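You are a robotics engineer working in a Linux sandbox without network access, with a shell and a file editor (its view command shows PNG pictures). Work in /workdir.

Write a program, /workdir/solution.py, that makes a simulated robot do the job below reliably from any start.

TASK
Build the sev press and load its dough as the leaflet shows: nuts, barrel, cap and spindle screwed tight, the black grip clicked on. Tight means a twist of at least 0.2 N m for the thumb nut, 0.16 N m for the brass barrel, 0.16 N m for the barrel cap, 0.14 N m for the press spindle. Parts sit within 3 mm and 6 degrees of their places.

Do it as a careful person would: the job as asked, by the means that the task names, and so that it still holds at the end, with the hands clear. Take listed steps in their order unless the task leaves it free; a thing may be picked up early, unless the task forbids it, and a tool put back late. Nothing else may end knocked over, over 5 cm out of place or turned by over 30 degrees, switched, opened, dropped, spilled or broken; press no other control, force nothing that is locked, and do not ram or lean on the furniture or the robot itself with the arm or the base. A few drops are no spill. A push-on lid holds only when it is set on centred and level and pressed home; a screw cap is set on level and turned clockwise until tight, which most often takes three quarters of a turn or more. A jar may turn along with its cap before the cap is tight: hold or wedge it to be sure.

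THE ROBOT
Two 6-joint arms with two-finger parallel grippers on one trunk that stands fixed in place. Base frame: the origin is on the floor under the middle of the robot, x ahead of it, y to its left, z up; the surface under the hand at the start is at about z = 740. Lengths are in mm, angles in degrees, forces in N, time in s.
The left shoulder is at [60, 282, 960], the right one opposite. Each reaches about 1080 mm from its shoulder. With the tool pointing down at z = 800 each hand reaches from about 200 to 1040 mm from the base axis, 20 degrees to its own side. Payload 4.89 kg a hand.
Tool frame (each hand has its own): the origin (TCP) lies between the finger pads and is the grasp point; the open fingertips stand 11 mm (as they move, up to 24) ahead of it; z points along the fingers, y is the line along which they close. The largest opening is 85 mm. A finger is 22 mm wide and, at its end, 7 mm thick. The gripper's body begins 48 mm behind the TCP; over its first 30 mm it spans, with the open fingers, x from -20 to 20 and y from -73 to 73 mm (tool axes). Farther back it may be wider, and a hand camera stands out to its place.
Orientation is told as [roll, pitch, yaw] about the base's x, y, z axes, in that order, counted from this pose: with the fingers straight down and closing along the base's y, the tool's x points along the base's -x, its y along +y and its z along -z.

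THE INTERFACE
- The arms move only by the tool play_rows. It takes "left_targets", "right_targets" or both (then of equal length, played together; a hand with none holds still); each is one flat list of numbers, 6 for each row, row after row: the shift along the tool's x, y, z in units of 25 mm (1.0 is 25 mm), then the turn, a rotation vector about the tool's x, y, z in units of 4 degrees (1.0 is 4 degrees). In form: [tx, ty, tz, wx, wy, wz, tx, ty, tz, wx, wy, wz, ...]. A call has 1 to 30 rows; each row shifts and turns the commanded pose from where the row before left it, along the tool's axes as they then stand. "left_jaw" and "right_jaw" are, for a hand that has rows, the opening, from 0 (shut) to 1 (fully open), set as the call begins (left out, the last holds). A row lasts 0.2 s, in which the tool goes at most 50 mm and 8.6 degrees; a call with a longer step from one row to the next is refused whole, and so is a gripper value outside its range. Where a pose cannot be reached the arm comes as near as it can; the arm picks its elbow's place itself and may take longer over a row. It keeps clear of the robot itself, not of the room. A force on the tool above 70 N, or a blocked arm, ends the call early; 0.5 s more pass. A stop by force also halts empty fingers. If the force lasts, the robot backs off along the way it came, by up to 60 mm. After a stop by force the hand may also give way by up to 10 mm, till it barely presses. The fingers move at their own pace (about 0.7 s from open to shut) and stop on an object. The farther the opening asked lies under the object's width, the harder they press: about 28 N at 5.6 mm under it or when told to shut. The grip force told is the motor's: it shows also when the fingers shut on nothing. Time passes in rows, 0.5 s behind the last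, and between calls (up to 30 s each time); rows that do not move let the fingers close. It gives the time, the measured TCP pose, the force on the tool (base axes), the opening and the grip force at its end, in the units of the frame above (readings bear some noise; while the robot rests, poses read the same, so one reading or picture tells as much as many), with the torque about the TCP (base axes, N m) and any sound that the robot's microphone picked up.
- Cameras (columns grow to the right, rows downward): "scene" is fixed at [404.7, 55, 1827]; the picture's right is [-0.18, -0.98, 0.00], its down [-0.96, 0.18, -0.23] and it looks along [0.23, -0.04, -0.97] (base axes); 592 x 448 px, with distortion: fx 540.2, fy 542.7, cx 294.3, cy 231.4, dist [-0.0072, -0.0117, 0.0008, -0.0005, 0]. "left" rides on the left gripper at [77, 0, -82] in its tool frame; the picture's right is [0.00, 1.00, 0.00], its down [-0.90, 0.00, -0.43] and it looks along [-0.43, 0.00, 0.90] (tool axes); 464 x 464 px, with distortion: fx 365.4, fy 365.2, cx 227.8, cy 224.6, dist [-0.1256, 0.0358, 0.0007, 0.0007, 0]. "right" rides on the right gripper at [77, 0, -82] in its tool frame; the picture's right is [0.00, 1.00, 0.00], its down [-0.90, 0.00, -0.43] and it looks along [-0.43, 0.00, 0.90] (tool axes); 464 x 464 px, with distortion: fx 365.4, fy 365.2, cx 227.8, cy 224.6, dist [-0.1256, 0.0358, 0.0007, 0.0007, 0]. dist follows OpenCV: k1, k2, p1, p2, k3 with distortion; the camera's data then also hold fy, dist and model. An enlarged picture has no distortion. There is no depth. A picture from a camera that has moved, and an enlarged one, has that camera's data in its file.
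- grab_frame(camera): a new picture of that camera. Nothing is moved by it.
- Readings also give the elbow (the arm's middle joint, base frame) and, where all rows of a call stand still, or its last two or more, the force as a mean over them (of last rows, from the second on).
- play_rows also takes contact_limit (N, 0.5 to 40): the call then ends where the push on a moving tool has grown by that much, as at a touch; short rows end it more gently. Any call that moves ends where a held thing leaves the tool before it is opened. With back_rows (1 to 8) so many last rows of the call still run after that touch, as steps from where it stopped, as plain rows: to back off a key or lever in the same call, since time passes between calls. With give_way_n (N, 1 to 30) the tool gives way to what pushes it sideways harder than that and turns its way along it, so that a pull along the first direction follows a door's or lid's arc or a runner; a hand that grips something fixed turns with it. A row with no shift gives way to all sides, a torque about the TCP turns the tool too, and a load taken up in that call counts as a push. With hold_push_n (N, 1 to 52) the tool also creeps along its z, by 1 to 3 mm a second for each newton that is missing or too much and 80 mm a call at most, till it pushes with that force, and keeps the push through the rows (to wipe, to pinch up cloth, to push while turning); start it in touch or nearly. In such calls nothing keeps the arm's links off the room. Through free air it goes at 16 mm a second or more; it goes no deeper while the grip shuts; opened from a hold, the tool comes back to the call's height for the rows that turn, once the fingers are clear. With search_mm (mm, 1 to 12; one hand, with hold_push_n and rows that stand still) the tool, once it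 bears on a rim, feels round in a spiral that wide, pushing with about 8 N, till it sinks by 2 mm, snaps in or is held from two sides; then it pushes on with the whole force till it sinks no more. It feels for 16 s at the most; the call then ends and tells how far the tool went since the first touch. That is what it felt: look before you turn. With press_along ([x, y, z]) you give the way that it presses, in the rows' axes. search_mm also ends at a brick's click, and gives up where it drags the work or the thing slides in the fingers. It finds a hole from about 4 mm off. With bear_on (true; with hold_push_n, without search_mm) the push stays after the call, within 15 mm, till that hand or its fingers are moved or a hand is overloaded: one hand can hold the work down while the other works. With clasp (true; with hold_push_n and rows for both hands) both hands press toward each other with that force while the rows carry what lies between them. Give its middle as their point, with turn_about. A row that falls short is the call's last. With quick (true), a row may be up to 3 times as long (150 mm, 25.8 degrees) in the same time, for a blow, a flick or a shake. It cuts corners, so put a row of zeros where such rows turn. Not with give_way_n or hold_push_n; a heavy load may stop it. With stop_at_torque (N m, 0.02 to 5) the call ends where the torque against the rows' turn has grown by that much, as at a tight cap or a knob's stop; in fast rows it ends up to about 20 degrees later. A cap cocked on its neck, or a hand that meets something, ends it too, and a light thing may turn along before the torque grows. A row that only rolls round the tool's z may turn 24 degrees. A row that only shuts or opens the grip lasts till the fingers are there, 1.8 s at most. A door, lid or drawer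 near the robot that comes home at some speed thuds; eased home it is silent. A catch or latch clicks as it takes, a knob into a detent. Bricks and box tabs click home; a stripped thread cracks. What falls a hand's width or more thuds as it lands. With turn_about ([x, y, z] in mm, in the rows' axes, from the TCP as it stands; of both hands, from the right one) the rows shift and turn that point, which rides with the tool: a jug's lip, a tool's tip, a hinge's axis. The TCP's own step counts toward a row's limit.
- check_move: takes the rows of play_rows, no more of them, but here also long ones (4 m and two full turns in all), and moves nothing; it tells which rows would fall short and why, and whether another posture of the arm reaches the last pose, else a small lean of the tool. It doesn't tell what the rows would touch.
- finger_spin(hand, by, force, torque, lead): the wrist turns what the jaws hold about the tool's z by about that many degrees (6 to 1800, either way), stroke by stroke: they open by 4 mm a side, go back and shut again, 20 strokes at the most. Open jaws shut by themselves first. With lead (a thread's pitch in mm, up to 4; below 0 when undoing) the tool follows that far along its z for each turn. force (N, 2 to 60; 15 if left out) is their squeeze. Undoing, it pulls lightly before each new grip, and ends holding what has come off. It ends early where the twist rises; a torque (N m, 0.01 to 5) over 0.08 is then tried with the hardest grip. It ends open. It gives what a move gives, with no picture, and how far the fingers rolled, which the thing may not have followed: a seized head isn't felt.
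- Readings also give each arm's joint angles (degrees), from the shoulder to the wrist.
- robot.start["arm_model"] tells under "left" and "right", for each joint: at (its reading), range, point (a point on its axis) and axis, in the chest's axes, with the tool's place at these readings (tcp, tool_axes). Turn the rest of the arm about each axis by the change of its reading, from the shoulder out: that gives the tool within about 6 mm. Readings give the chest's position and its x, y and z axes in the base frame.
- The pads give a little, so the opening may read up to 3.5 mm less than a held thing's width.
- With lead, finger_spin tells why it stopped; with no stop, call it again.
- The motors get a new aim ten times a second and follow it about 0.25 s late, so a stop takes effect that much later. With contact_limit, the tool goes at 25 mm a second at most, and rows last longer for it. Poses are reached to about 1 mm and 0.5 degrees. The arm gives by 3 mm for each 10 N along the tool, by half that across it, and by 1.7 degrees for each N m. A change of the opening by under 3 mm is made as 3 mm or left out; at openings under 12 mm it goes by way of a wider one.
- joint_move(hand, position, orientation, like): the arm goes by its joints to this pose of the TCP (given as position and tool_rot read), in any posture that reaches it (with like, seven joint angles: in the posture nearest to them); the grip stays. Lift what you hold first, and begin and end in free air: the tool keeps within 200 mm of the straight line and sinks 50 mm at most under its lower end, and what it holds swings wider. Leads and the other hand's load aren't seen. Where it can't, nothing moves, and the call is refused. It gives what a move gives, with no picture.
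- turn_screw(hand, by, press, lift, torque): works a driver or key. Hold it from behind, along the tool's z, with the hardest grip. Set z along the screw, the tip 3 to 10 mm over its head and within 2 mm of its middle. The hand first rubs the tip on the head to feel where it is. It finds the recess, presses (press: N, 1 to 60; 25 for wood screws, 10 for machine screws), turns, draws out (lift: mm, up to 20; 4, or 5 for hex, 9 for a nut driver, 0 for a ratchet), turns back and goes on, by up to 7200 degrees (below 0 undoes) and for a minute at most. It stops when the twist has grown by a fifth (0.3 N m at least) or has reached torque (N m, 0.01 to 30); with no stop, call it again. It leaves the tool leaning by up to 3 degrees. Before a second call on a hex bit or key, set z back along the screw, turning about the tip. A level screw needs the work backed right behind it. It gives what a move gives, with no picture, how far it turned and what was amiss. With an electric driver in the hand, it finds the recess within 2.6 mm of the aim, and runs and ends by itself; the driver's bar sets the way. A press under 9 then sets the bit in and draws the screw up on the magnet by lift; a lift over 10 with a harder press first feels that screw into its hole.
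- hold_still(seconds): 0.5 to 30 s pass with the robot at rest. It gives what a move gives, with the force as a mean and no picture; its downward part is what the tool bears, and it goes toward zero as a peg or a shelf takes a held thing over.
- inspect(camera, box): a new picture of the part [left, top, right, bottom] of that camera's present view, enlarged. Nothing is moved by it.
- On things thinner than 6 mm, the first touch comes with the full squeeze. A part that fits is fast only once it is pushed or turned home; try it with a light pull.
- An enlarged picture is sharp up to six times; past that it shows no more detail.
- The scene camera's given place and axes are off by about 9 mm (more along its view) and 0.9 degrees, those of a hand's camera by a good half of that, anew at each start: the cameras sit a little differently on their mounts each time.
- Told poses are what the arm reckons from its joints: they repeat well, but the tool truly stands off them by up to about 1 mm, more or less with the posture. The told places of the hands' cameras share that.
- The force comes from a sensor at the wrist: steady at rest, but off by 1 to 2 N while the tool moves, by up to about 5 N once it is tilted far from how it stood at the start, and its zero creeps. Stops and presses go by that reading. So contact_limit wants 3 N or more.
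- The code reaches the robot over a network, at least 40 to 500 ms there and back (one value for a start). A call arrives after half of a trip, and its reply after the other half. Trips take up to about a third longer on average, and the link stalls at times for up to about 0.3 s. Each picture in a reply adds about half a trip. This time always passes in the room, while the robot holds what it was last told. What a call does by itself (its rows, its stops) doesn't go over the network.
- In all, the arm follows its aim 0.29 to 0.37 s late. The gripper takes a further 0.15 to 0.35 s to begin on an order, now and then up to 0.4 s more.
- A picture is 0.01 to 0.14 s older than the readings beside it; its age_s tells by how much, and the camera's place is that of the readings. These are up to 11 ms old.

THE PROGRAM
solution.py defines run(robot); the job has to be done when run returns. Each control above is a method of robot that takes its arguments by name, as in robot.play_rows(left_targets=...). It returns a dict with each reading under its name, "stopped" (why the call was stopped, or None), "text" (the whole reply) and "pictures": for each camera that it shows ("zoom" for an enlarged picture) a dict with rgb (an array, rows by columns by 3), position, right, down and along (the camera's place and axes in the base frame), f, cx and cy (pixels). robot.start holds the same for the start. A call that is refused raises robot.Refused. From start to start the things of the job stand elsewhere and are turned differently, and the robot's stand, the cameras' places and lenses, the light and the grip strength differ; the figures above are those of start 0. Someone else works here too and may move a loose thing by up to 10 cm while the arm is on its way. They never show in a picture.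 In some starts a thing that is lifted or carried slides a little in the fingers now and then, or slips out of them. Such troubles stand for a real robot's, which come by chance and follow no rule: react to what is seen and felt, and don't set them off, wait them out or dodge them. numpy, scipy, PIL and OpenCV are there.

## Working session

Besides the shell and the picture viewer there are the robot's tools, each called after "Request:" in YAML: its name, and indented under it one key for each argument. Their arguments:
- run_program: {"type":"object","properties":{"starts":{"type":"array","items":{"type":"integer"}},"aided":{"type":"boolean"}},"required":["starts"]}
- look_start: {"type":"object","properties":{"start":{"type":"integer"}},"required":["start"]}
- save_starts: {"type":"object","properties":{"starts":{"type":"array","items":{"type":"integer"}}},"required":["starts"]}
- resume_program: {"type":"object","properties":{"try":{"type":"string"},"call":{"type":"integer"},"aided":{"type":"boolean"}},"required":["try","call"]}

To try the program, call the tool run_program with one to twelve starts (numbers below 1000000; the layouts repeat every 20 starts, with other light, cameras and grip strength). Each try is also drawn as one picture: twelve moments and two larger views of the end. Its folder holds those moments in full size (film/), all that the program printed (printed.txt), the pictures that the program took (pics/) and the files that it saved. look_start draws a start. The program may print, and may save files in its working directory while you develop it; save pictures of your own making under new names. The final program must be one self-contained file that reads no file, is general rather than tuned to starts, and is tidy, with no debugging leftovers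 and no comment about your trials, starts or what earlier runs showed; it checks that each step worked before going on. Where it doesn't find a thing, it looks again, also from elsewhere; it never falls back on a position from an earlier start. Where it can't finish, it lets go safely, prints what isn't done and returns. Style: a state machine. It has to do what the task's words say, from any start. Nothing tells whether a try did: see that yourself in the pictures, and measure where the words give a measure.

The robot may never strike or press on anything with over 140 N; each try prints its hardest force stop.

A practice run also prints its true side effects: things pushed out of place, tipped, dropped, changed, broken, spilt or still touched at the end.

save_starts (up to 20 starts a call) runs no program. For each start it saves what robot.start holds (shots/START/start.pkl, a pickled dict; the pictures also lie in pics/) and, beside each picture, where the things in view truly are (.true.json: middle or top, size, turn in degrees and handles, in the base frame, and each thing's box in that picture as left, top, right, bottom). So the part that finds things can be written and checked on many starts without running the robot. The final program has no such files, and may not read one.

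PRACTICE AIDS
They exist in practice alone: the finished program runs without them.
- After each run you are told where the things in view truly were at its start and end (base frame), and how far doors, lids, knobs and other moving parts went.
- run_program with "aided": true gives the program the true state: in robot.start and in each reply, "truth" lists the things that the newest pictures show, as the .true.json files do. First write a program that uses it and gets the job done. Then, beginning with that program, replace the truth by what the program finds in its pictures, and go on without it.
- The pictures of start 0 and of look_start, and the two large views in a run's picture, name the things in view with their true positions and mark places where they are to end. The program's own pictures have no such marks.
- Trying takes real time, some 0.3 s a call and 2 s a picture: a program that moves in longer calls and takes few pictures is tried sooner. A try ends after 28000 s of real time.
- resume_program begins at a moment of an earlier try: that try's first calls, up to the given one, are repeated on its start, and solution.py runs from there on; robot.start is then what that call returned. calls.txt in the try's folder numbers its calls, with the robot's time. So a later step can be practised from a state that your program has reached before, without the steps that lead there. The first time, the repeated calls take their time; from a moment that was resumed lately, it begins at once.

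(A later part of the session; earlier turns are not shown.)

```bash
cd /workdir && cat src/h_plan.py exp/debug.py lg.sh ov.py; cat t22.py
```

```text
# ---------------------------------------------------------------- the leaflet's steps, and plans for them

Thread = collections.namedtuple("Thread", "pitch length tight")
Band = collections.namedtuple("Band", "width height depth")  # where the pads take a part, and how deep at best
Grasp = collections.namedtuple("Grasp", "pose hold band opening")


class Step:
    """A part to fit. Heights are those of its foot over the table: home is where it ends, entry where it
    first meets its seat. lean is how far the hand may lean from its axis, drop how far it may slide home."""

    def __init__(self, shape, seat, home, entry, at=(0, 0, 0), lean=0, drop=0.0, thread=None):
        self.shape, self.seat, self.home, self.entry, self.at = shape, seat, home, entry, np.array(at, float)
        self.lean, self.drop, self.thread = lean, drop, thread
        self.rest = home + (thread.length if thread else 1.0 if shape is GRIP else 0.0)  # when only set on


STEPS = [
    Step(DISH, BASE, 12, 16, drop=3),
    *[Step(SLEEVE, BASE, 12, 68, at, lean=60, drop=30) for at in STUDS],
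    Step(CRADLE, BASE, 54, 68, drop=3),
    *[Step(NUT, BASE, 62, 68, at, thread=Thread(1.25, 6, 0.2)) for at in STUDS],
    Step(DIE, CRADLE, 62, 68, drop=3),
    Step(BARREL, CRADLE, 63, 74, thread=Thread(3, 6, 0.16)),
    Step(DOUGH, BARREL, 65, 128.5, drop=47),
    Step(PISTON, BARREL, 103, 128.5, drop=19),
    Step(CAP, BARREL, 121.5, 128.5, thread=Thread(3, 6.5, 0.16)),
    Step(SPINDLE, CAP, 126, 143.5, lean=65, thread=Thread(4, 14, 0.14)),
    Step(GRIP, SPINDLE, 184, 194, lean=10)]

BANDS = {
    DISH: [Band(74, 18, 6)], SLEEVE: [Band(18, 33, 9), Band(18, 21, 9)],
    CRADLE: [Band(68, 5, 3.3), Band(56, 11.6, 2.4)], NUT: [Band(25.8, 9.5, 5)], DIE: [Band(48.8, 9.5, 2.6)],
    BARREL: [Band(49.4, 48, 10), Band(49.4, 34, 10)], DOUGH: [Band(38, 30, 6), Band(38, 19, 9)],
    PISTON: [Band(41, 16.5, 4), Band(41, 11, 6)], CAP: [Band(58, 7, 5), Band(25, 17, 4)],
    SPINDLE: [Band(25.4, 51.5, 5), Band(10, 32, 5), Band(10, 63.5, 4), Band(10, 16, 5)], GRIP: [Band(55, 19, 8)]}
APPROACH, RELEASE_ROOM = 35.0, 9.0


def cheapest(options, further_cost):
    """Of (cost, option) pairs, the option that costs least in all; None if all cost infinitely much."""
    best, least = None, np.inf
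    for cost, option in sorted(options, key=lambda pair: pair[0]):
        if cost > least - 0.7:
            break
        total = cost + further_cost(option)
        if total < least:
            best, least = option, total
    return best


def posture_cost(arm, pose, spin):
    posture = arm.posture(pose)
    if posture.margin < 4:
        return np.inf
    return max(30 - posture.margin, 0) / 8 + abs(posture.spin - spin) / 120 + max(abs(posture.spin) - 150, 0) / 5


def backed_off(pose, distance):
    return pose.moved(-distance * pose.axis)


def coaxial_pose(shape, foot):
    """The tool straight over an upright part, ready to take it."""
    band = BANDS[shape][0]
    return Pose(foot + (band.height - band.depth + fingertip_lead(band.width)) * EZ, TOOL_DOWN)


def stances(item):
    """The poses that fit what was seen: a round part has no yaw, and some have no right end."""
    shape, axis = item.shape, item.pose.axis
    if shape.period:
        return [item.pose]
    axes = [end for end in (axis, -axis) if end[2] > -0.4] if shape in REVERSIBLE else [axis]
    return [Pose(item.middle - end * shape.height / 2, turn(EZ, bearing(end)) @ turn(EY, angle_between(end, EZ)))
            for end in axes]


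def pad_spots(band, lean):
    """Where on the pads a part may be taken, as (cost, depth, aside). Across its axis it needs more depth."""
    across = min(abs(lean), 180 - abs(lean))
    depths = [band.depth] + [depth for depth in (6, 3, 2, 1) if depth < band.depth - 0.9 and across < 25 * depth + 30]
    return [(band.depth - depth + 0.3 * abs(aside), depth, aside)
            for depth in depths for aside in ((0, -4, 4, -6.5, 6.5) if across else (0,))]


def plan_grasp(world, arm, item, end_tilt, most_lean, usable):
    """The best grasp that lets the part be put down at that tilt, and that usable(load, band) accepts."""
    shape, options, verdicts, spin = item.shape, [], {}, arm.spin
    leans = [lean for lean in range(-150, 151, 10) if abs(abs(lean) - end_tilt) <= most_lean]
    for pose, lean, side in itertools.product(stances(item), leans, range(0, 360, 15)):
        R = turn(EZ, side) @ turn(EY, lean) @ TOOL_DOWN
        tool = Pose(item.middle + 10 * EZ, pose.R @ R)
        if tool.tilt < 122 or abs(tool.R[2, 1]) > 0.55:
            continue
        cost = 0.003 * ((180 - tool.tilt) ** 2 + (abs(lean) - end_tilt) ** 2) + posture_cost(arm, tool, spin)
        for rank, band in enumerate(BANDS[shape] if np.isfinite(cost) else []):
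            tipping = 0.8 * abs(band.height - shape.height / 2) if shape is DOUGH and abs(lean) > 20 else 0
            for (extra, depth, aside), room in itertools.product(pad_spots(band, lean), (14, 8)):
                hold = Pose([aside, 0, fingertip_lead(band.width) - depth]) @ Pose(band.height * EZ, R).inverse()
                grasp = Grasp(pose, hold, band, min(band.width + room, FULL_OPENING))
                kind = band, lean, depth, aside, side if shape is CRADLE else 0
                options.append((cost + 4 * rank + tipping + extra + (14 - room) / 3, (grasp, kind)))

    def further_cost(option):
        grasp, kind = option
        load, tool = Item(shape, grasp.hold), grasp.pose @ grasp.hold.inverse()
        if kind not in verdicts and load.distance(hand_balls(round(grasp.band.width + 3))[:, :3]).min() < 0:
            verdicts[kind] = False
        if verdicts.get(kind) is False:
            return np.inf
        shut = world.clearance(arm, [tool], grasp.band.width, but=item)
        if shut < 0.4:
            return np.inf
        wide = world.clearance(arm, [backed_off(tool, back) for back in (0, 10, 22, APPROACH)], grasp.opening)
        if wide < 0.8:
            return np.inf
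        if kind not in verdicts:
            verdicts[kind] = bool(usable(load, grasp.band))
        return 2 * max(5 - wide, 0) + 3 * max(1.5 - shut, 0) if verdicts[kind] else np.inf

    best = cheapest(options, further_cost)
    return best and best[0]


def least_lift(world, arm, tool, width, most):
    """How far above that pose the hand has to stop, to hold and to open. None if that is more than most."""
    def gap(lift):
        return min(world.clearance(arm, [tool.moved(lift * EZ)], opening)
                   for opening in (width, min(width + RELEASE_ROOM, FULL_OPENING)))

    lift, room = most, gap(most)
    if room < 0.4:
        return None
    while lift > 0:
        lower = max(lift - max(room - 0.5, 0.5), 0)
        room = gap(lower)
        if room < 0.4:
            break
        lift = lower
    return lift


def hover_height(world, step):
    """From here the camera sees past the part in the hand to its seat."""
    return max(step.entry + min(12 + 1.2 * step.shape.radius, 42), world.press.shape.height + 20)


def first_turn(load):
    """How far a part is turned to start its thread; a leaning hand has less room for that."""
    return 90 if load.pose.tilt > 170 else 45


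def reaches(arm, point):
    return arm.posture(arm.spun(Pose(point + 70 * EZ, TOOL_DOWN), 0)).margin > 8


def can_finish(world, arm, step):
    """Whether the hand reaches straight down on the part from above its seat."""
    above = coaxial_pose(step.shape, world.press.pose.apply(step.at + hover_height(world, step) * EZ))
    return arm.posture(arm.spun(above, 0)).margin > 6


def plan_fitting(world, arm, step, load, width):
    """The tool's pose with the held part over its seat, or None if this hand cannot fit it so."""
    if not can_finish(world, arm, step):
        return None
    foot, hover, spin = world.press.pose.apply(step.at + step.rest * EZ), hover_height(world, step), arm.spin
    options = []
    for yaw in range(0, 360, 120 if step.shape is CRADLE else 15):
        turns = np.linspace(0, first_turn(load), 4) if step.thread else [0]
        tools = [Pose(foot, turn(EZ, yaw - turned) @ world.press.pose.R) @ load.pose.inverse() for turned in turns]
        above = tools[0].moved((hover - step.rest) * EZ)
        spins = [arm.posture(tool).spin for tool in tools]
        if np.ptp(spins) < 180:
            options.append((posture_cost(arm, above, spin), (above, tools)))

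    def further_cost(option):
        above, tools = option
        lift = least_lift(world, arm, tools[0], width, step.drop)
        if lift is None or world.clearance(arm, [above], width) < FREE_AIR:
            return np.inf
        poses = [tool.moved(lift * EZ) for tool in tools]
        poses += [backed_off(poses[-1], back) for back in (15, APPROACH)]
        room = world.clearance(arm, poses, min(width + RELEASE_ROOM, FULL_OPENING))
        return 0.2 * lift + 0.6 * max(5 - room, 0) * (lift < 1) if room > 0.4 else np.inf

    best = cheapest([option for option in options if np.isfinite(option[0])], further_cost)
    return best and best[0]


def resting_tilts(shape):
    """The tilts at which a part may be set down, the more useful first."""
    return [79] if shape is SPINDLE else [0, 90] if shape.can_lie else [0]


def plan_setting_down(world, arm, spots, load, width, tilt):
    """The tool's pose that sets the held part on a free spot at that tilt, or None."""
    pitch = min(np.arange(-62, 63.0), key=lambda pitch: 0.05 * abs(pitch) + abs(
        angle_between(tool_rotation(0, pitch) @ load.pose.axis, EZ) - tilt))
    options, spin = [], arm.spin
    for (rank, spot), yaw in itertools.product(enumerate(spots[:8:2]), range(0, 360, 30)):
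        tool = Pose(R=tool_rotation(yaw, pitch))
        part = Item(load.shape, tool @ load.pose)
        tool = tool.moved(spot - [*part.middle[:2], part.lowest])
        if abs(part.pose.tilt - tilt) < 6:
            options.append((rank + posture_cost(arm, tool.moved(20 * EZ), spin), tool))

    def further_cost(tool):
        lift = least_lift(world, arm, tool, width, 2.5)
        free = lift is not None and world.clearance(arm, [tool.moved(40 * EZ)], FULL_OPENING) > FREE_AIR
        return lift if free else np.inf

    return cheapest([option for option in options if np.isfinite(option[0])], further_cost)


# ---- development only
import pickle,time,traceback
RESUME=None
class Spy:
    def __init__(s,robot):
        s.robot,s.start,s.Refused,s.n,s.t,s.T=robot,robot.start,robot.Refused,0,0,{}
        s.f=open('log.txt','w',buffering=1)
    def log(s,*a): print(*a,file=s.f)
    def __getattr__(s,name):
        def call(**k):
            try: r=getattr(s.robot,name)(**k)
            except s.Refused as e: s.log('   REFUSED',name,e);raise
            s.n+=1;s.t=r.get('t',s.t)
            if name=='play_rows':
                for h in('left','right'):
                    if h+'_targets' in k:
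                        o={a:b for a,b in k.items() if 'targets' not in a and a not in('turn_about','press_along')}
                        o=' '.join(f"{a.split('_')[0] if 'jaw' not in a else 'jaw'}={b*85 if 'jaw' in a else b:.3g}" for a,b in o.items())
                        s.log(f"   {s.n} t{s.t} {h[0]} n{len(k[h+'_targets'])//6} {o} p{r[h+'_position']} r{r[h+'_tool_rot']} F{r[h+'_ft_force']} T{r[h+'_ft_torque']} w{r[h+'_gripper_width']} g{r[h+'_gripper_force']}",('STOP '+r['stopped'][:110]) if r['stopped'] else '',r.get('heard',''),r['text'][:260].replace('\n',' ') if 'search_mm' in k else '')
            for t in r.get('truth') or []: s.T[t['name'],tuple(t['centre'])]=t
            if name=='inspect': s.last=r.get('truth')
            return r
        return call
def brief(it): return f"{it.shape.name} sc{it.score:.2f} su{it.support:.0f} p{it.pose.p.round(1).tolist()} tilt{it.pose.tilt:.1f} yaw{bearing(it.pose.R[:,0]):.1f}"
VIEWS={};FITS=[]
def patch(spy,job):
    G=globals();depth=[0]
    vi=View.__init__
    def init(self,picture,arm):
        vi(self,picture,arm);self.n=spy.n
        VIEWS[spy.n]=dict(p=self.told.p,R=self.told.R,f=self.f,c=self.centre+.5,h=arm.name,tp=self.tool.p,tR=self.tool.R,w=arm.opening,mount=arm.mount.copy(),truth=spy.last)
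    View.__init__=init
    def spyfit(name):
        f=G[name]
        def g(*a,**k):
            import sys
            who=sys._getframe(1).f_code.co_name;depth[0]+=1
            try: r=f(*a,**k)
            finally: depth[0]-=1
            if depth[0]==0 and hasattr(Job,who) or name=='calibrate':
                it=r[1] if name=='calibrate' else r;vs=a[0] if name=='calibrate' else a[1]
                tr=[t for t in (VIEWS[vs[-1].n]['truth'] or []) if it.shape.name.split()[-1] in t['name'] and np.linalg.norm(it.middle-t['centre'])<40]
                spy.log(f'  > {who}.{name} v{[v.n for v in vs]}',brief(it),*[f"TRUE {t['centre']} tilt{t['tilt']} z{t['foot_top_z']}" for t in tr])
                FITS.append((who,name,[v.n for v in vs],it.shape.name,it.pose.p,it.pose.R,it.score,[(sh.name,at) for sh,at in job.world.built],(job.world.press.pose.p,job.world.press.pose.R)))
            return r
        G[name]=g
    for n in('fit','best_fit','recognise','calibrate'): spyfit(n)
    pg=G['plan_grasp']
    def plan(world,arm,item,*a):
        g=pg(world,arm,item,*a)
        spy.log('  > grasp',g and f"tool{180-(g.pose@g.hold.inverse()).tilt:.0f} lean{180-g.hold.tilt:.0f} {g.band} pad{g.hold.apply(g.band.height*EZ).round(1)} open{g.opening:.0f}");return g
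    G['plan_grasp']=plan
    def wrapstate(name):
        f=getattr(Job,name)
        def g(self,*a):
            spy.log(f"# {name} {self.step.shape.name if self.steps else ''} call{spy.n} t{spy.t}")
            if name in('locate','fit_part') and self.visits[getattr(self,name)]==1:
                pickle.dump(dump(self,name),open(f'state{spy.n}.pkl','wb'))
            try: return f(self,*a)
            except Setback as e: spy.log('  SETBACK',e);raise
            finally:
                if name=='survey': spy.log('  found',*['\n    '+brief(i) for i in self.world.loose+self.world.furniture])
        g.__name__=name;setattr(Job,name,g)
    for n in 'survey locate pick set_down fit_part start_thread screw click try_grip check next_step recover finish give_up'.split():
        if hasattr(Job,n): wrapstate(n)
ALL={s.name:s for s in globals().values() if isinstance(s,Shape)}
def dump(job,state):
    w=job.world;I=lambda i:i and (i.shape.name,i.pose.p,i.pose.R,i.score)
    return dict(state=state,built=[(s.name,a) for s,a in w.built],press=(w.press.pose.p,w.press.pose.R),loose=[I(i) for i in w.loose],furniture=[I(i) for i in w.furniture],
      cloths=vars(w.cloths),left=len(job.steps),arm=job.arm.name,parked=[a.name for a in job.parked],mounts=[a.mount for a in job.arms],load=I(job.arm.load),
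      start={k:job.robot.start[k] for k in('arm_model','chest position')},lens={a.name:{**a.lens,'rgb':np.zeros((464,464,0))} for a in job.arms},readings={k:v for k,v in job.arm.readings.items() if k!='pictures'})
def run(robot):
    spy=Spy(robot);state=None
    if RESUME:
        D=pickle.load(open(RESUME,'rb'));spy.n=int(RESUME.split('state')[-1][:-4])
        spy.start={**D['readings'],**robot.start,**D['start'],'pictures':D['lens']}
    job=Job(spy);patch(spy,job)
    if RESUME:
        I=lambda t:t and Item(ALL[t[0]],Pose(t[1],t[2]),t[3]);w=job.world
        w.press.pose=Pose(*D['press'])
        for n,a in D['built'][1:]: w.add_to_press(ALL[n],a)
        w.loose,w.furniture=list(map(I,D['loose'])),list(map(I,D['furniture']));w.cloths=Heaps.__new__(Heaps);vars(w.cloths).update(D['cloths'])
        job.steps=job.steps[-D['left']:];A={a.name:a for a in job.arms};job.arm=A[D['arm']];job.parked={A[n] for n in D['parked']};job.calibrated=True
        for a,m in zip(job.arms,D['mounts']): a.mount=m
        job.arm.load=I(D['load']);state=getattr(job,D['state'])
    try: job.run(state) if state else job.run()
    except Exception: print(traceback.format_exc(limit=-3));spy.log(traceback.format_exc())
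    finally: pickle.dump((VIEWS,FITS),open('views.pkl','wb'));print('time',spy.t,'calls',spy.n)
#!/bin/bash
# lg.sh DIR FROM TO : log lines between two call numbers
awk -v a=$2 -v b=$3 '/^   [0-9]+ t/{n=$1} /^#/{match($0,/call[0-9]+/);n=substr($0,RSTART+4,RLENGTH-4)} n+0>=a && n+0<=b && !/^    [a-z]/' /workdir/runs/$1/log.txt | sed 's/stopped in row//; s/; the commanded.*//; s/the force on the tool changed by as much.*/touch/; s/(right hand)//; s/(left hand)//; s/, /,/g' | cut -c1-${4:-210}
exec(open('data.py').read())
def load(run):
    V,F=pickle.load(open(f'runs/{run}/views.pkl','rb'));return V,F
def view(run,n,V=None):
    V=V or load(run)[0];d=dict(V[n]);d['rgb']=np.array(Image.open(sorted(glob.glob(f'runs/{run}/pics/*_zoom.png'),key=lambda f:int(f.split('/')[-1].split('_')[0]))[sorted(V).index(n)-len(V)]).convert('RGB'))
    v=unpack(d,d['mount']);v.truth=d['truth'];v.n=n;v.w=d['w'];return v
def press_of(f):
    w=World();w.press.pose=Pose(*f[8]) 
    for n,a in f[7][1:]: w.add_to_press(SHAPES[n],a)
    return w
def item_of(f):
    return Item(press_of(f).press.shape if f[3]=='press' else SHAPES[f[3]],Pose(f[4],f[5]),f[6])
def tag(im,t): cv2.putText(im,t,(4,14),0,.45,(255,255,0),1,cv2.LINE_AA);return im
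if __name__=='__main__' and __import__('sys').argv[0]=='ov.py':
    import sys
    ims=[]
    for a in sys.argv[2:]:
        run,ns=a.split(':');V,F=load(run)
        for n in map(int,ns.split(',')):
            v=view(run,n,V);fs=[f for f in F if n in f[2] and f[3]!='press' or f[2][0]==n]
            for f in fs[-2:] or [None]:
                im=overlay(v,[item_of(f)] if f else [],1,press_of(f).fitted if f and f[0]=='check' else ())
                ims.append(tag(im,f'{run[4:]} {n} '+(f'{f[0]}.{f[1]} {f[6]:.2f}' if f else '')))
    grid(ims,int(sys.argv[1]),'v/a.png')
exec(open('ov.py').read())
import sys
ims=[]
for run in sys.argv[1:]:
    V,F=load(run);last=None
    for n in sorted(V):
        for t in V[n]['truth'] or []:
            if 'dough' in t['name']:
                k={a:b for a,b in t.items() if a not in('box','centre','name','yaw')}
                if k!=last: print(run,n,k);last=k
    for f in F:
        if f[3]=='dough roll' and f[0]=='locate':
            for n in f[2]: ims.append(tag(overlay(view(run,n,V),[]),f'{run} {n}'))
grid(ims,4,'v/a.png',.8)
```

View /workdir/v/a.png

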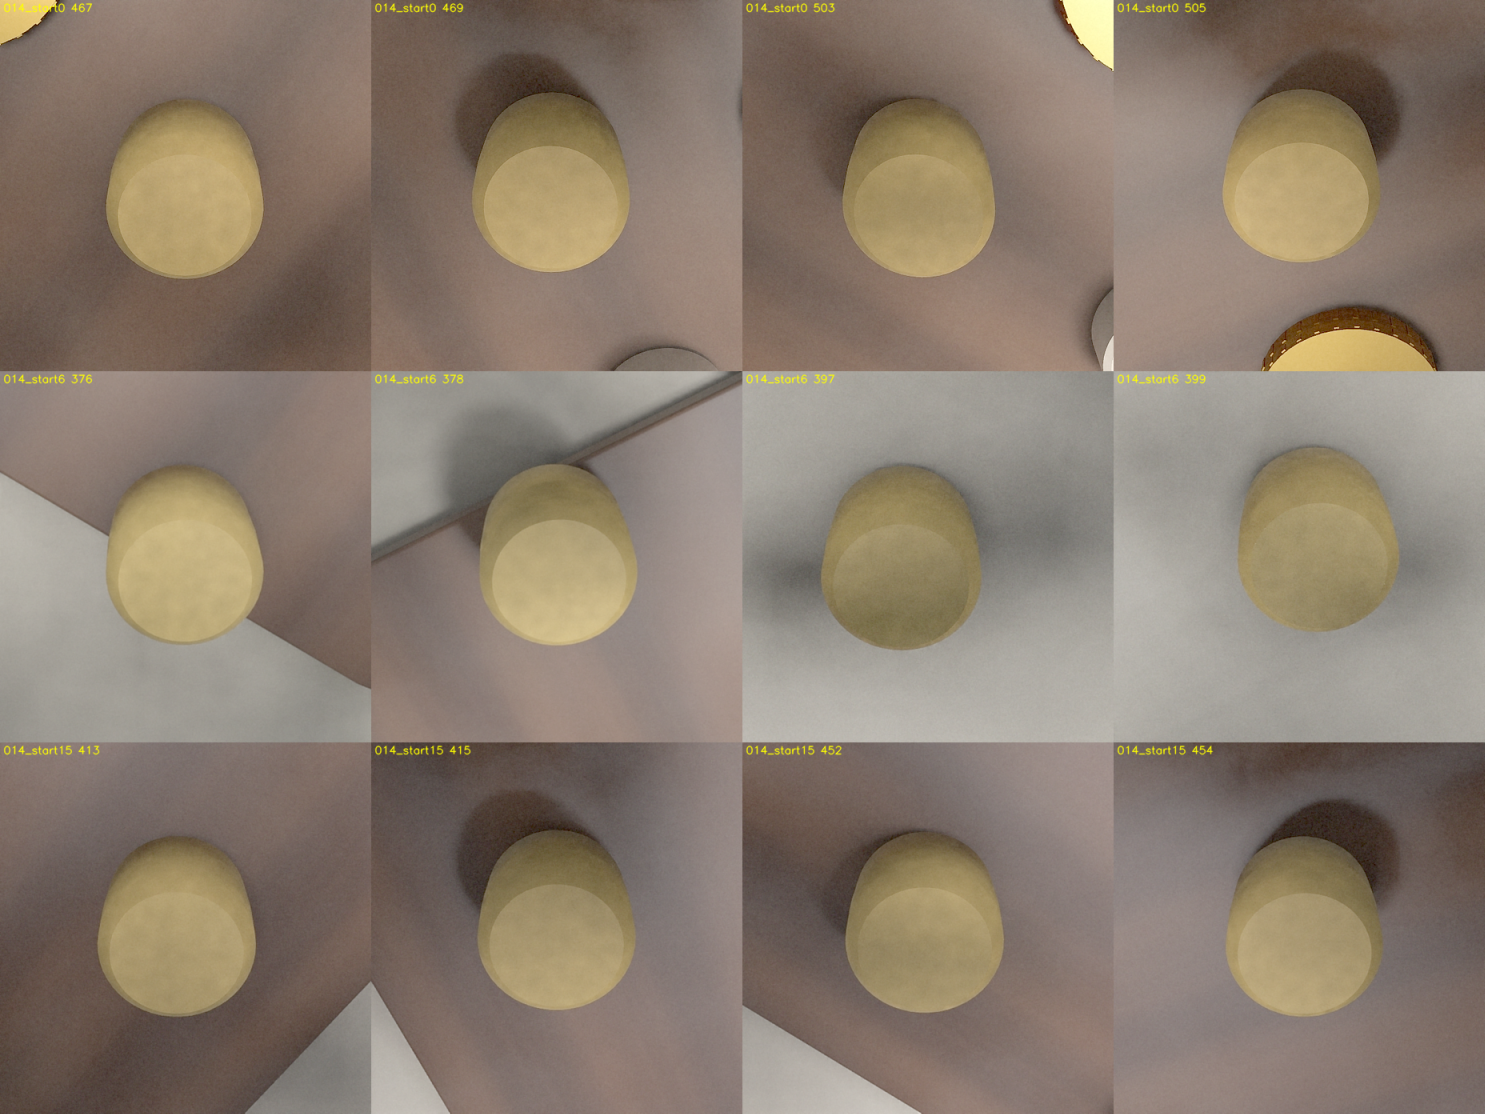

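```bash
cd /workdir && ./lg.sh 014_start0 470 484 230; echo; ./lg.sh 014_start0 505 530 230; echo ======; ./lg.sh 014_start6 379 420 230; echo =====;  ./lg.sh 014_start15 416 428 230; ./lg.sh 014_start15 455 470 230
```

```text
   470 t988.2 r n1 jaw=52 p[721.7,-236.2,831.7] r[0.0,-0.2,68.0] F[-0.5,0.5,0.7] T[-0.07,-0.09,0.02] w52.0 g0.2   
  > pick.fit v[467,469,471] dough roll sc0.69 su110 p[721.3,-236.0,750.2] tilt0.1 yaw23.2 TRUE [721.0,-237.0,768.0] tilt0 z[749.0,787.0]
  > pick.fit v[471] dough roll sc0.56 su35 p[721.3,-236.0,750.5] tilt0.1 yaw23.2 TRUE [721.0,-237.0,768.0] tilt0 z[749.0,787.0]
   472 t992.4 r n11 contact=4 p[721.0,-236.0,797.0] r[0.0,0.3,68.5] F[-0.5,0.3,0.8] T[-0.03,-0.06,0.02] w52.0 g0.0   
   473 t994.8 r n1 jaw=35 p[721.1,-236.0,796.9] r[-0.1,0.3,68.5] F[-0.5,0.4,0.7] T[-0.05,-0.09,0.02] w35.5 g0.5 STOP  1 : the held thing left the tool
  SETBACK the fingers did not close on it
# recover dough roll call473 t994.8
   474 t996.6 r n1 jaw=47.5 p[721.0,-236.0,796.9] r[-0.1,0.3,68.5] F[-0.5,0.6,0.6] T[-0.08,-0.07,0.01] w47.5 g0.1   
   475 t1000.0 r n11 contact=10 p[721.1,-236.1,832.0] r[-0.1,0.3,68.5] F[-0.8,0.3,0.5] T[-0.04,-0.12,-0.01] w47.5 g0.0   
# survey dough roll call475 t1000.0
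   476 t1003.9 r n13 jaw=85 p[450.0,-479.7,1069.8] r[0.0,0.1,0.0] F[-0.3,0.9,0.4] T[-0.12,-0.04,0.0] w85.2 g0.1   
   477 t1006.5 l n7  p[427.9,169.8,1075.3] r[0.3,11.8,0.1] F[0.8,0.9,-0.3] T[-0.17,0.17,0.03] w85.2 g0.1   
   477 t1006.5 r n7  p[427.9,-330.4,1074.8] r[-0.1,11.9,0.0] F[-0.4,-0.1,-0.6] T[0.03,-0.02,0.03] w85.2 g0.1   
   480 t1009.8 l n3  p[539.4,170.0,1073.7] r[-0.4,12.4,0.0] F[0.9,1.8,0.0] T[-0.3,0.13,0.07] w85.2 g0.0   
   480 t1009.8 r n3  p[539.6,-330.2,1074.6] r[-0.1,12.0,0.0] F[-0.9,0.2,-0.4] T[-0.02,-0.09,0.03] w85.2 g0.0   
   483 t1013.2 l n3  p[658.3,169.6,1075.5] r[0.1,11.9,0.0] F[1.0,1.0,-0.1] T[-0.19,0.16,0.05] w85.2 g0.0   
   483 t1013.2 r n3  p[658.3,-329.1,1074.3] r[0.2,12.2,0.0] F[-0.9,0.7,-0.8] T[-0.1,-0.09,0.05] w85.2 g0.1   

# pick dough roll call505 t1054.3
  > grasp tool2 lean0 Band(width=38,height=30,depth=6) pad[ 0.   0.  16.7] open52
   506 t1058.8 r n1 jaw=52 p[718.6,-234.7,831.3] r[-0.5,2.3,152.9] F[-0.4,0.8,1.2] T[-0.12,-0.06,0.0] w52.4 g0.0   
  > pick.fit v[503,505,507] dough roll sc0.54 su67 p[722.1,-235.8,750.0] tilt2.9 yaw167.8 TRUE [720.0,-237.0,768.0] tilt0 z[749.0,787.0]
  > pick.fit v[507] dough roll sc0.42 su22 p[721.9,-236.2,749.7] tilt3.0 yaw167.8 TRUE [720.0,-237.0,768.0] tilt0 z[749.0,787.0]
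   508 t1062.9 r n11 contact=4 p[720.9,-235.3,796.7] r[-0.6,2.8,152.9] F[-0.6,0.8,1.5] T[-0.11,-0.09,0.02] w52.4 g0.0   
   509 t1064.4 r n1  p[719.9,-235.2,796.9] r[-0.6,2.8,152.9] F[-0.5,0.6,1.3] T[-0.09,-0.06,0.0] w52.4 g0.0   
   510 t1066.6 r n1 jaw=35 p[720.0,-235.3,797.2] r[-0.7,2.8,152.4] F[-0.1,0.9,2.5] T[-0.11,-0.03,0.01] w35.2 g2.4   
   511 t1068.6 r n4  p[719.2,-235.2,824.2] r[-0.7,2.8,152.4] F[-0.3,0.9,0.3] T[-0.11,-0.02,-0.02] w35.2 g2.3   
# fit_part dough roll call511 t1068.6
   512 t1072.7 r n12  p[741.7,37.7,952.1] r[-0.1,0.1,172.8] F[-0.3,0.1,0.0] T[-0.02,-0.05,0.01] w35.2 g2.3   
  > see_load.fit v[513] dough roll sc0.28 su6 p[741.8,37.7,905.0] tilt0.3 yaw-172.2 TRUE [742.0,37.0,923.0] tilt3 z[903.0,942.0]
  > see_load.best_fit v[513] dough roll sc0.64 su38 p[734.1,39.3,898.7] tilt3.8 yaw-172.2 TRUE [742.0,37.0,923.0] tilt3 z[903.0,942.0]
  > see_press.best_fit v[514,513] press sc0.76 su626 p[743.6,37.6,741.9] tilt0.1 yaw7.5 TRUE [744.0,36.0,774.0] tilt0 z[740.0,808.0]
  > see_seat.fit v[513] brass barrel sc0.75 su111 p[743.2,37.3,804.9] tilt0.0 yaw7.5 TRUE [743.0,36.0,836.0] tilt0 z[803.0,868.0]
   515 t1076.8 r n2  p[746.9,35.8,930.4] r[-0.4,3.8,172.7] F[-0.4,1.0,0.8] T[-0.15,-0.06,-0.02] w35.2 g1.7   
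   516 t1078.3 r n1  p[748.2,35.6,930.3] r[-0.4,3.8,172.7] F[-0.3,0.9,0.9] T[-0.14,-0.04,-0.02] w35.2 g2.1   
   517 t1079.7 r n1  p[746.9,36.0,930.3] r[-0.4,3.8,172.7] F[-0.4,0.9,1.2] T[-0.12,-0.04,-0.01] w35.2 g1.9   
   518 t1081.9 r n5 contact=4 p[747.4,35.9,921.2] r[-0.4,3.8,172.7] F[-0.2,1.1,1.1] T[-0.16,-0.01,-0.01] w35.2 g1.9   
   519 t1083.9 r n9 contact=4 p[746.8,36.5,911.1] r[-0.4,4.1,173.0] F[-0.3,0.9,0.8] T[-0.14,-0.05,-0.02] w34.8 g2.3 STOP  5 : touch
   520 t1085.8 r n7 contact=4 p[746.2,36.3,904.3] r[-0.4,4.1,173.0] F[-0.1,0.6,0.5] T[-0.07,-0.02,-0.02] w34.8 g2.1 STOP  5 : touch
   521 t1088.0 r n5 contact=4 p[748.1,36.0,895.6] r[-0.4,3.6,172.5] F[-0.5,1.1,1.0] T[-0.14,-0.05,0.01] w35.2 g2.1   
   522 t1089.8 r n1 jaw=44.2 p[748.1,35.9,895.7] r[-0.4,3.6,172.5] F[-0.4,1.0,1.4] T[-0.12,-0.05,0.01] w43.9 g0.0   
   523 t1091.6 r n3  p[745.5,36.1,930.1] r[-0.4,3.6,172.5] F[-0.1,0.7,0.8] T[-0.09,-0.02,-0.03] w43.9 g0.0   
# check dough roll call523 t1091.6
   524 t1093.9 r n2 jaw=85 p[684.1,44.7,931.2] r[0.1,-0.2,175.0] F[-0.3,0.7,0.7] T[-0.07,-0.04,0.01] w85.2 g0.1   
  > see_press.best_fit v[526] press sc0.76 su257 p[743.5,37.4,741.8] tilt0.1 yaw7.5 TRUE [743.0,36.0,774.0] tilt0 z[740.0,808.0]
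  > check.best_fit v[525] dough roll sc0.47 su20 p[743.1,36.9,809.6] tilt1.4 yaw7.5 TRUE [744.0,35.0,824.0] tilt0 z[805.0,843.0]
   527 t1098.3 r n6 jaw=85 p[761.8,94.3,930.8] r[-0.2,0.0,74.9] F[-0.4,1.1,0.6] T[-0.16,-0.06,0.0] w85.2 g0.1   
  > see_press.best_fit v[529] press sc0.74 su253 p[743.5,37.7,741.9] tilt0.1 yaw7.5 TRUE [743.0,36.0,774.0] tilt0 z[740.0,808.0]
  > check.best_fit v[528] dough roll sc0.47 su20 p[743.0,37.2,810.6] tilt2.0 yaw7.5 TRUE [744.0,35.0,824.0] tilt0 z[805.0,843.0]
   530 t1102.5 r n6 jaw=85 p[796.7,9.2,930.7] r[0.3,-0.1,-31.0] F[-0.5,1.2,0.9] T[-0.17,-0.05,0.0] w85.2 g0.1   
  > see_press.best_fit v[532] press sc0.75 su283 p[743.6,37.5,741.9] tilt0.0 yaw7.6 TRUE [743.0,36.0,774.0] tilt0 z[740.0,808.0]
  > check.best_fit v[531] dough roll sc0.51 su29 p[743.4,36.4,805.1] tilt1.0 yaw7.6 TRUE [744.0,35.0,824.0] tilt0 z[805.0,843.0]
======
   379 t622.1 r n1 jaw=52 p[775.4,-255.2,830.5] r[0.0,-0.1,62.5] F[0.1,0.4,-0.3] T[-0.05,0.02,0.01] w51.9 g0.0   
  > pick.fit v[376,378,380] dough roll sc0.71 su111 p[775.5,-255.8,749.4] tilt0.1 yaw47.9 TRUE [775.0,-256.0,768.0] tilt0 z[749.0,787.0]
  > pick.fit v[380] dough roll sc0.46 su27 p[775.7,-256.0,749.7] tilt0.1 yaw47.9 TRUE [775.0,-256.0,768.0] tilt0 z[749.0,787.0]
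   381 t623.2 r n1  p[775.5,-256.3,831.7] r[-0.2,0.3,62.9] F[-0.2,0.7,-0.2] T[-0.09,-0.03,0.01] w51.9 g0.0   
   382 t624.1 r n1  p[775.6,-255.0,830.5] r[0.5,0.1,62.9] F[-0.4,0.2,-0.2] T[-0.01,-0.06,0.0] w51.9 g0.0   
   383 t625.1 r n1  p[775.6,-256.0,831.8] r[-0.2,0.3,62.9] F[0.0,0.6,-0.3] T[-0.09,0.01,0.01] w51.9 g0.1   
   384 t628.0 r n11 contact=4 p[775.4,-255.5,795.6] r[0.0,-0.1,62.9] F[0.0,0.7,-0.1] T[-0.09,0.01,0.01] w51.9 g0.0   
   385 t628.9 r n1  p[775.7,-256.5,795.9] r[0.0,-0.1,62.9] F[0.3,0.7,0.3] T[-0.09,0.05,0.0] w51.9 g0.0   
   386 t629.8 r n1  p[775.7,-255.7,795.9] r[-0.2,0.3,63.4] F[0.1,0.4,0.2] T[-0.04,0.01,0.01] w51.9 g0.0   
   387 t630.7 r n1  p[775.4,-255.3,796.9] r[0.0,-0.1,62.9] F[0.2,0.4,-0.3] T[-0.07,0.03,0.0] w51.9 g0.0   
   388 t632.8 r n1 jaw=35 p[775.4,-255.3,796.4] r[0.0,-0.1,62.9] F[0.2,0.2,0.3] T[-0.03,0.05,0.0] w36.0 g1.8 STOP  1 : the held thing left the tool
   389 t634.4 r n4  p[775.3,-255.6,824.0] r[0.0,-0.1,62.9] F[-0.2,0.4,-1.2] T[-0.06,-0.03,-0.01] w36.0 g1.4   
# set_down dough roll call389 t634.4
   390 t639.3 r n20  p[559.6,100.3,813.1] r[-0.1,0.0,89.9] F[0.2,0.4,-0.5] T[-0.05,0.04,0.0] w36.0 g1.5   
  > see_load.fit v[391] dough roll sc0.30 su8 p[559.7,100.2,765.8] tilt0.6 yaw74.9 TRUE [560.0,100.0,785.0] tilt0 z[766.0,804.0]
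  > see_load.best_fit v[391] dough roll sc0.60 su34 p[559.5,106.1,761.1] tilt2.7 yaw74.9 TRUE [560.0,100.0,785.0] tilt0 z[766.0,804.0]
   392 t641.9 r n8 contact=4 p[560.1,100.6,791.4] r[-0.1,0.0,89.9] F[-0.3,0.7,-0.5] T[-0.1,-0.03,0.01] w36.0 g1.8   
   393 t643.2 r n1 jaw=49 p[560.1,100.5,791.4] r[-0.1,0.0,89.9] F[-0.2,0.6,0.2] T[-0.08,-0.01,0.0] w48.9 g0.2   
   394 t644.6 r n3  p[560.9,100.2,826.5] r[-0.1,0.0,89.9] F[0.0,0.4,-0.9] T[-0.05,0.0,0.0] w48.9 g0.0   
# locate dough roll call394 t644.6
   395 t648.9 r n17 jaw=85 p[452.7,-480.9,1070.1] r[0.1,0.4,0.5] F[-0.1,0.7,-0.3] T[-0.1,-0.01,0.01] w85.2 g0.0   
   396 t651.7 l n10 jaw=85 p[560.3,105.3,863.4] r[0.0,-0.1,10.8] F[-0.1,0.0,-0.4] T[-0.06,0.0,0.04] w85.2 g0.0   
   398 t653.8 l n6 jaw=85 p[559.6,105.2,863.8] r[0.0,0.1,131.2] F[-0.7,0.0,0.5] T[-0.05,-0.08,0.03] w85.2 g0.0   
  > locate.recognise v[397,399] dough roll sc0.57 su54 p[560.6,98.9,779.5] tilt179.5 yaw-180.0 TRUE [561.0,99.0,759.0] tilt0 z[740.0,778.0]
# pick dough roll call399 t653.8
  > grasp tool0 lean0 Band(width=38,height=30,depth=6) pad[ 0.   0.  16.7] open52
   400 t657.6 l n2 jaw=52 p[561.3,98.8,823.5] r[0.1,-0.7,122.2] F[-0.4,0.5,0.5] T[-0.1,-0.04,0.03] w51.9 g0.0   
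  > pick.fit v[397,399,401] dough roll sc0.51 su66 p[560.6,99.1,741.1] tilt0.6 yaw-57.5 TRUE [561.0,99.0,759.0] tilt0 z[740.0,778.0]
  > pick.fit v[401] dough roll sc0.39 su21 p[560.8,98.9,741.0] tilt0.7 yaw-57.5 TRUE [561.0,99.0,759.0] tilt0 z[740.0,778.0]
   402 t658.7 l n1  p[561.2,99.0,822.5] r[0.1,-0.8,122.2] F[-0.1,0.4,0.7] T[-0.08,0.01,0.03] w51.9 g0.0   
   403 t661.6 l n11 contact=4 p[560.3,97.9,788.0] r[0.0,-0.2,122.9] F[-0.3,0.8,0.4] T[-0.14,-0.03,0.02] w51.9 g0.1   
   404 t662.6 l n1  p[561.3,98.9,788.1] r[-0.3,-0.6,122.4] F[-1.0,0.0,0.2] T[-0.04,-0.12,0.04] w51.9 g0.0   
   405 t663.5 l n1  p[560.3,98.7,787.3] r[0.4,-0.4,122.4] F[0.0,0.1,0.9] T[-0.03,0.02,0.03] w51.9 g0.1   
   406 t664.4 l n1  p[561.1,98.5,787.2] r[0.1,-0.9,122.4] F[-0.3,0.6,-0.1] T[-0.11,-0.03,0.03] w51.9 g0.1   
   407 t665.7 l n1 jaw=35 p[561.1,98.6,787.4] r[-0.3,-0.6,122.9] F[-0.7,0.4,0.8] T[-0.1,-0.08,0.02] w36.0 g1.6   
   408 t667.2 l n4  p[560.7,98.7,815.9] r[-0.3,-0.6,122.9] F[0.2,0.3,-1.4] T[-0.09,0.05,0.01] w35.7 g1.0   
# fit_part dough roll call408 t667.2
   409 t670.5 l n11  p[740.6,141.5,950.2] r[0.0,-0.1,132.2] F[-0.3,0.0,-0.4] T[-0.03,-0.03,0.02] w35.7 g1.3   
  > see_load.fit v[410] dough roll sc0.20 su-4 p[740.4,141.7,904.0] tilt0.6 yaw-47.8 TRUE [740.0,142.0,922.0] tilt1 z[902.0,941.0]
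  > see_load.best_fit v[410] dough roll sc0.54 su29 p[736.8,145.4,897.8] tilt1.7 yaw-47.8 TRUE [740.0,142.0,922.0] tilt1 z[902.0,941.0]
  > see_press.best_fit v[411,410] press sc0.69 su520 p[739.4,142.8,739.9] tilt0.1 yaw102.2 TRUE [739.0,142.0,774.0] tilt0 z[740.0,808.0]
  > see_seat.fit v[410] brass barrel sc0.73 su99 p[739.3,141.9,802.9] tilt0.0 yaw102.2 TRUE [739.0,142.0,836.0] tilt0 z[803.0,868.0]
   412 t672.9 l n2  p[742.2,138.3,926.5] r[-0.4,1.4,132.2] F[-0.1,0.0,0.1] T[-0.04,0.02,0.03] w35.7 g2.0   
   413 t673.8 l n1  p[742.2,138.4,926.7] r[-0.4,1.4,132.2] F[0.1,0.4,0.1] T[-0.08,0.04,0.03] w36.0 g1.5   
   414 t674.8 l n1  p[741.2,139.3,927.3] r[-0.1,1.8,132.2] F[-0.3,0.6,-0.4] T[-0.1,-0.06,0.03] w35.7 g1.5   
   415 t676.5 l n5 contact=4 p[741.5,139.2,917.4] r[-0.1,1.8,132.2] F[-0.4,0.0,0.0] T[-0.03,-0.04,0.03] w35.7 g1.2   
   416 t677.9 l n9 contact=4 p[742.6,139.5,901.4] r[-0.4,1.4,132.2] F[-0.6,0.4,-0.2] T[-0.08,-0.07,0.04] w35.7 g1.6 STOP  5 : the held thing left the tool
   417 t679.6 l n5 contact=4 p[741.3,138.4,892.4] r[-0.4,1.4,132.2] F[0.2,0.2,0.3] T[-0.07,0.04,0.03] w35.7 g1.5   
   418 t680.9 l n1 jaw=44.7 p[741.2,138.4,892.4] r[-0.4,1.4,132.2] F[0.4,0.4,0.9] T[-0.09,0.07,0.03] w44.7 g0.0   
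   419 t682.2 l n3  p[740.2,139.5,927.3] r[-0.4,1.4,132.2] F[-0.4,0.1,-1.0] T[-0.03,-0.05,0.01] w44.7 g0.2   
# check dough roll call419 t682.2
   420 t683.9 l n2 jaw=85 p[699.3,186.4,928.9] r[0.2,0.1,135.3] F[-0.1,0.4,0.1] T[-0.08,0.0,0.02] w84.9 g0.1   
  > see_press.best_fit v[422] press sc0.70 su248 p[739.3,142.7,739.9] tilt0.0 yaw102.1 TRUE [739.0,142.0,774.0] tilt0 z[740.0,808.0]
  > check.best_fit v[421] dough roll sc0.68 su44 p[740.0,142.8,804.3] tilt1.4 yaw102.1 TRUE [740.0,143.0,824.0] tilt0 z[805.0,843.0]
=====
   416 t853.1 r n1 jaw=52 p[752.2,-202.3,830.2] r[0.1,-0.2,68.7] F[0.4,-0.6,0.2] T[0.08,0.05,-0.01] w52.5 g0.1   
  > pick.fit v[413,415,417] dough roll sc0.67 su102 p[752.3,-202.7,749.0] tilt0.0 yaw38.9 TRUE [752.0,-204.0,768.0] tilt0 z[749.0,787.0]
  > pick.fit v[417] dough roll sc0.45 su25 p[752.3,-202.6,749.1] tilt0.2 yaw38.9 TRUE [752.0,-204.0,768.0] tilt0 z[749.0,787.0]
   418 t857.1 r n11 contact=4 p[752.3,-203.4,796.3] r[0.1,-0.2,68.7] F[0.7,-0.6,-0.1] T[0.09,0.08,0.0] w52.5 g0.1   
   419 t858.3 r n1  p[752.3,-202.1,795.6] r[0.0,0.5,69.2] F[0.4,-0.5,0.3] T[0.06,0.03,0.01] w52.5 g0.1   
   420 t859.6 r n1  p[752.5,-203.1,795.6] r[0.0,-0.3,68.7] F[0.1,-0.4,0.0] T[0.04,0.01,-0.01] w52.5 g0.1   
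   421 t862.1 r n1 jaw=35 p[752.4,-202.8,795.1] r[0.1,-0.3,68.7] F[0.5,-0.7,0.0] T[0.08,0.06,0.01] w38.0 g0.2 STOP  1 : the held thing left the tool
   422 t863.7 r n1 jaw=35 p[752.3,-203.2,794.7] r[0.0,-0.3,68.7] F[0.5,-1.1,0.1] T[0.13,0.05,0.0] w36.4 g0.1 STOP  1 : the held thing left the tool
  SETBACK the fingers did not close on it
# recover dough roll call422 t863.7
   423 t865.1 r n1 jaw=48.4 p[752.3,-203.2,794.8] r[0.0,-0.3,68.7] F[0.4,-0.7,0.3] T[0.08,0.04,0.0] w48.9 g0.1   
   424 t868.4 r n11 contact=10 p[752.2,-202.9,829.5] r[0.0,-0.3,68.7] F[0.5,-0.2,-0.1] T[0.03,0.07,-0.03] w48.9 g0.0   
# survey dough roll call424 t868.4
   425 t872.1 r n13 jaw=85 p[450.5,-479.5,1070.6] r[-0.3,0.0,-0.1] F[0.2,-0.6,-0.2] T[0.09,0.02,0.0] w85.3 g0.1   
   426 t874.5 l n7  p[427.5,170.3,1074.4] r[0.2,11.9,0.1] F[0.8,0.8,-1.2] T[-0.13,0.18,0.04] w84.8 g0.1   
   426 t874.5 r n7  p[427.7,-330.6,1075.6] r[0.1,11.9,-0.1] F[0.7,-0.3,-0.2] T[0.03,0.07,-0.02] w85.3 g0.0   
   455 t924.4 r n2 jaw=52 p[752.7,-203.4,832.5] r[-0.3,0.4,148.4] F[0.3,-0.5,0.2] T[0.07,0.02,-0.01] w52.5 g0.0   
  > pick.fit v[452,454,456] dough roll sc0.56 su79 p[752.4,-202.6,750.4] tilt0.2 yaw-136.8 TRUE [752.0,-204.0,768.0] tilt0 z[749.0,787.0]
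  > pick.fit v[456] dough roll sc0.51 su30 p[752.5,-202.7,749.9] tilt0.2 yaw-136.8 TRUE [752.0,-204.0,768.0] tilt0 z[749.0,787.0]
   457 t928.3 r n11 contact=4 p[752.7,-202.1,797.3] r[-0.1,-0.3,148.4] F[0.4,-0.7,0.3] T[0.08,0.04,-0.01] w52.5 g0.0   
   458 t929.6 r n1  p[752.8,-203.1,797.3] r[-0.1,-0.3,148.4] F[0.4,-0.3,0.5] T[0.02,0.04,0.0] w52.5 g0.0   
   459 t932.0 r n1 jaw=35 p[752.6,-203.4,796.9] r[-0.1,-0.3,147.9] F[0.4,-0.3,-0.1] T[0.01,0.06,-0.01] w35.6 g1.9   
   460 t933.8 r n4  p[752.2,-203.4,824.7] r[-0.1,-0.3,147.9] F[0.8,-0.8,-0.8] T[0.09,0.09,-0.03] w35.6 g2.1   
# fit_part dough roll call460 t933.8
   461 t938.2 r n14  p[707.2,115.6,950.7] r[-0.1,-0.3,178.3] F[0.8,-0.5,-0.8] T[0.05,0.08,-0.02] w35.6 g1.8   
  > see_load.fit v[462] dough roll sc0.21 su-2 p[706.8,115.6,903.7] tilt0.9 yaw-106.7 TRUE [707.0,115.0,922.0] tilt0 z[903.0,941.0]
  > see_load.best_fit v[462] dough roll sc0.63 su38 p[701.4,116.4,897.9] tilt2.5 yaw-106.7 TRUE [707.0,115.0,922.0] tilt0 z[903.0,941.0]
  > see_press.best_fit v[463,462] press sc0.71 su582 p[708.2,115.8,740.1] tilt0.1 yaw28.1 TRUE [708.0,115.0,774.0] tilt0 z[740.0,808.0]
  > see_seat.fit v[462] brass barrel sc0.71 su102 p[708.5,115.8,803.1] tilt0.0 yaw28.1 TRUE [708.0,115.0,836.0] tilt0 z[803.0,868.0]
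   464 t942.2 r n2  p[713.1,115.0,927.6] r[0.0,2.6,178.3] F[0.0,-0.5,-1.0] T[0.08,-0.02,-0.01] w35.6 g1.5   
   465 t943.5 r n1  p[711.8,115.1,927.8] r[-0.4,2.3,178.2] F[0.4,-0.3,-0.8] T[0.04,0.04,-0.01] w35.6 g1.3   
   466 t945.5 r n5 contact=4 p[711.8,115.0,919.0] r[-0.5,2.3,178.2] F[0.6,-0.5,-0.8] T[0.06,0.05,0.0] w35.6 g2.1   
   467 t947.4 r n9 contact=4 p[711.6,115.2,911.2] r[-0.2,1.9,178.2] F[0.6,-0.7,-1.1] T[0.09,0.07,0.0] w35.1 g1.4 STOP  5 : touch
   468 t949.0 r n7 contact=4 p[711.2,115.5,907.4] r[-0.2,1.9,178.2] F[0.7,-0.5,-0.9] T[0.05,0.07,-0.01] w35.1 g1.8 STOP  3 : touch
   469 t951.3 r n6 contact=4 p[712.4,114.1,892.7] r[0.0,2.6,178.8] F[0.5,-0.6,-0.3] T[0.07,0.07,-0.01] w35.6 g1.8   
   470 t952.7 r n1 jaw=44.6 p[712.4,114.1,893.0] r[0.0,2.6,178.8] F[0.4,-0.6,0.0] T[0.06,0.04,-0.02] w45.2 g0.1   
```

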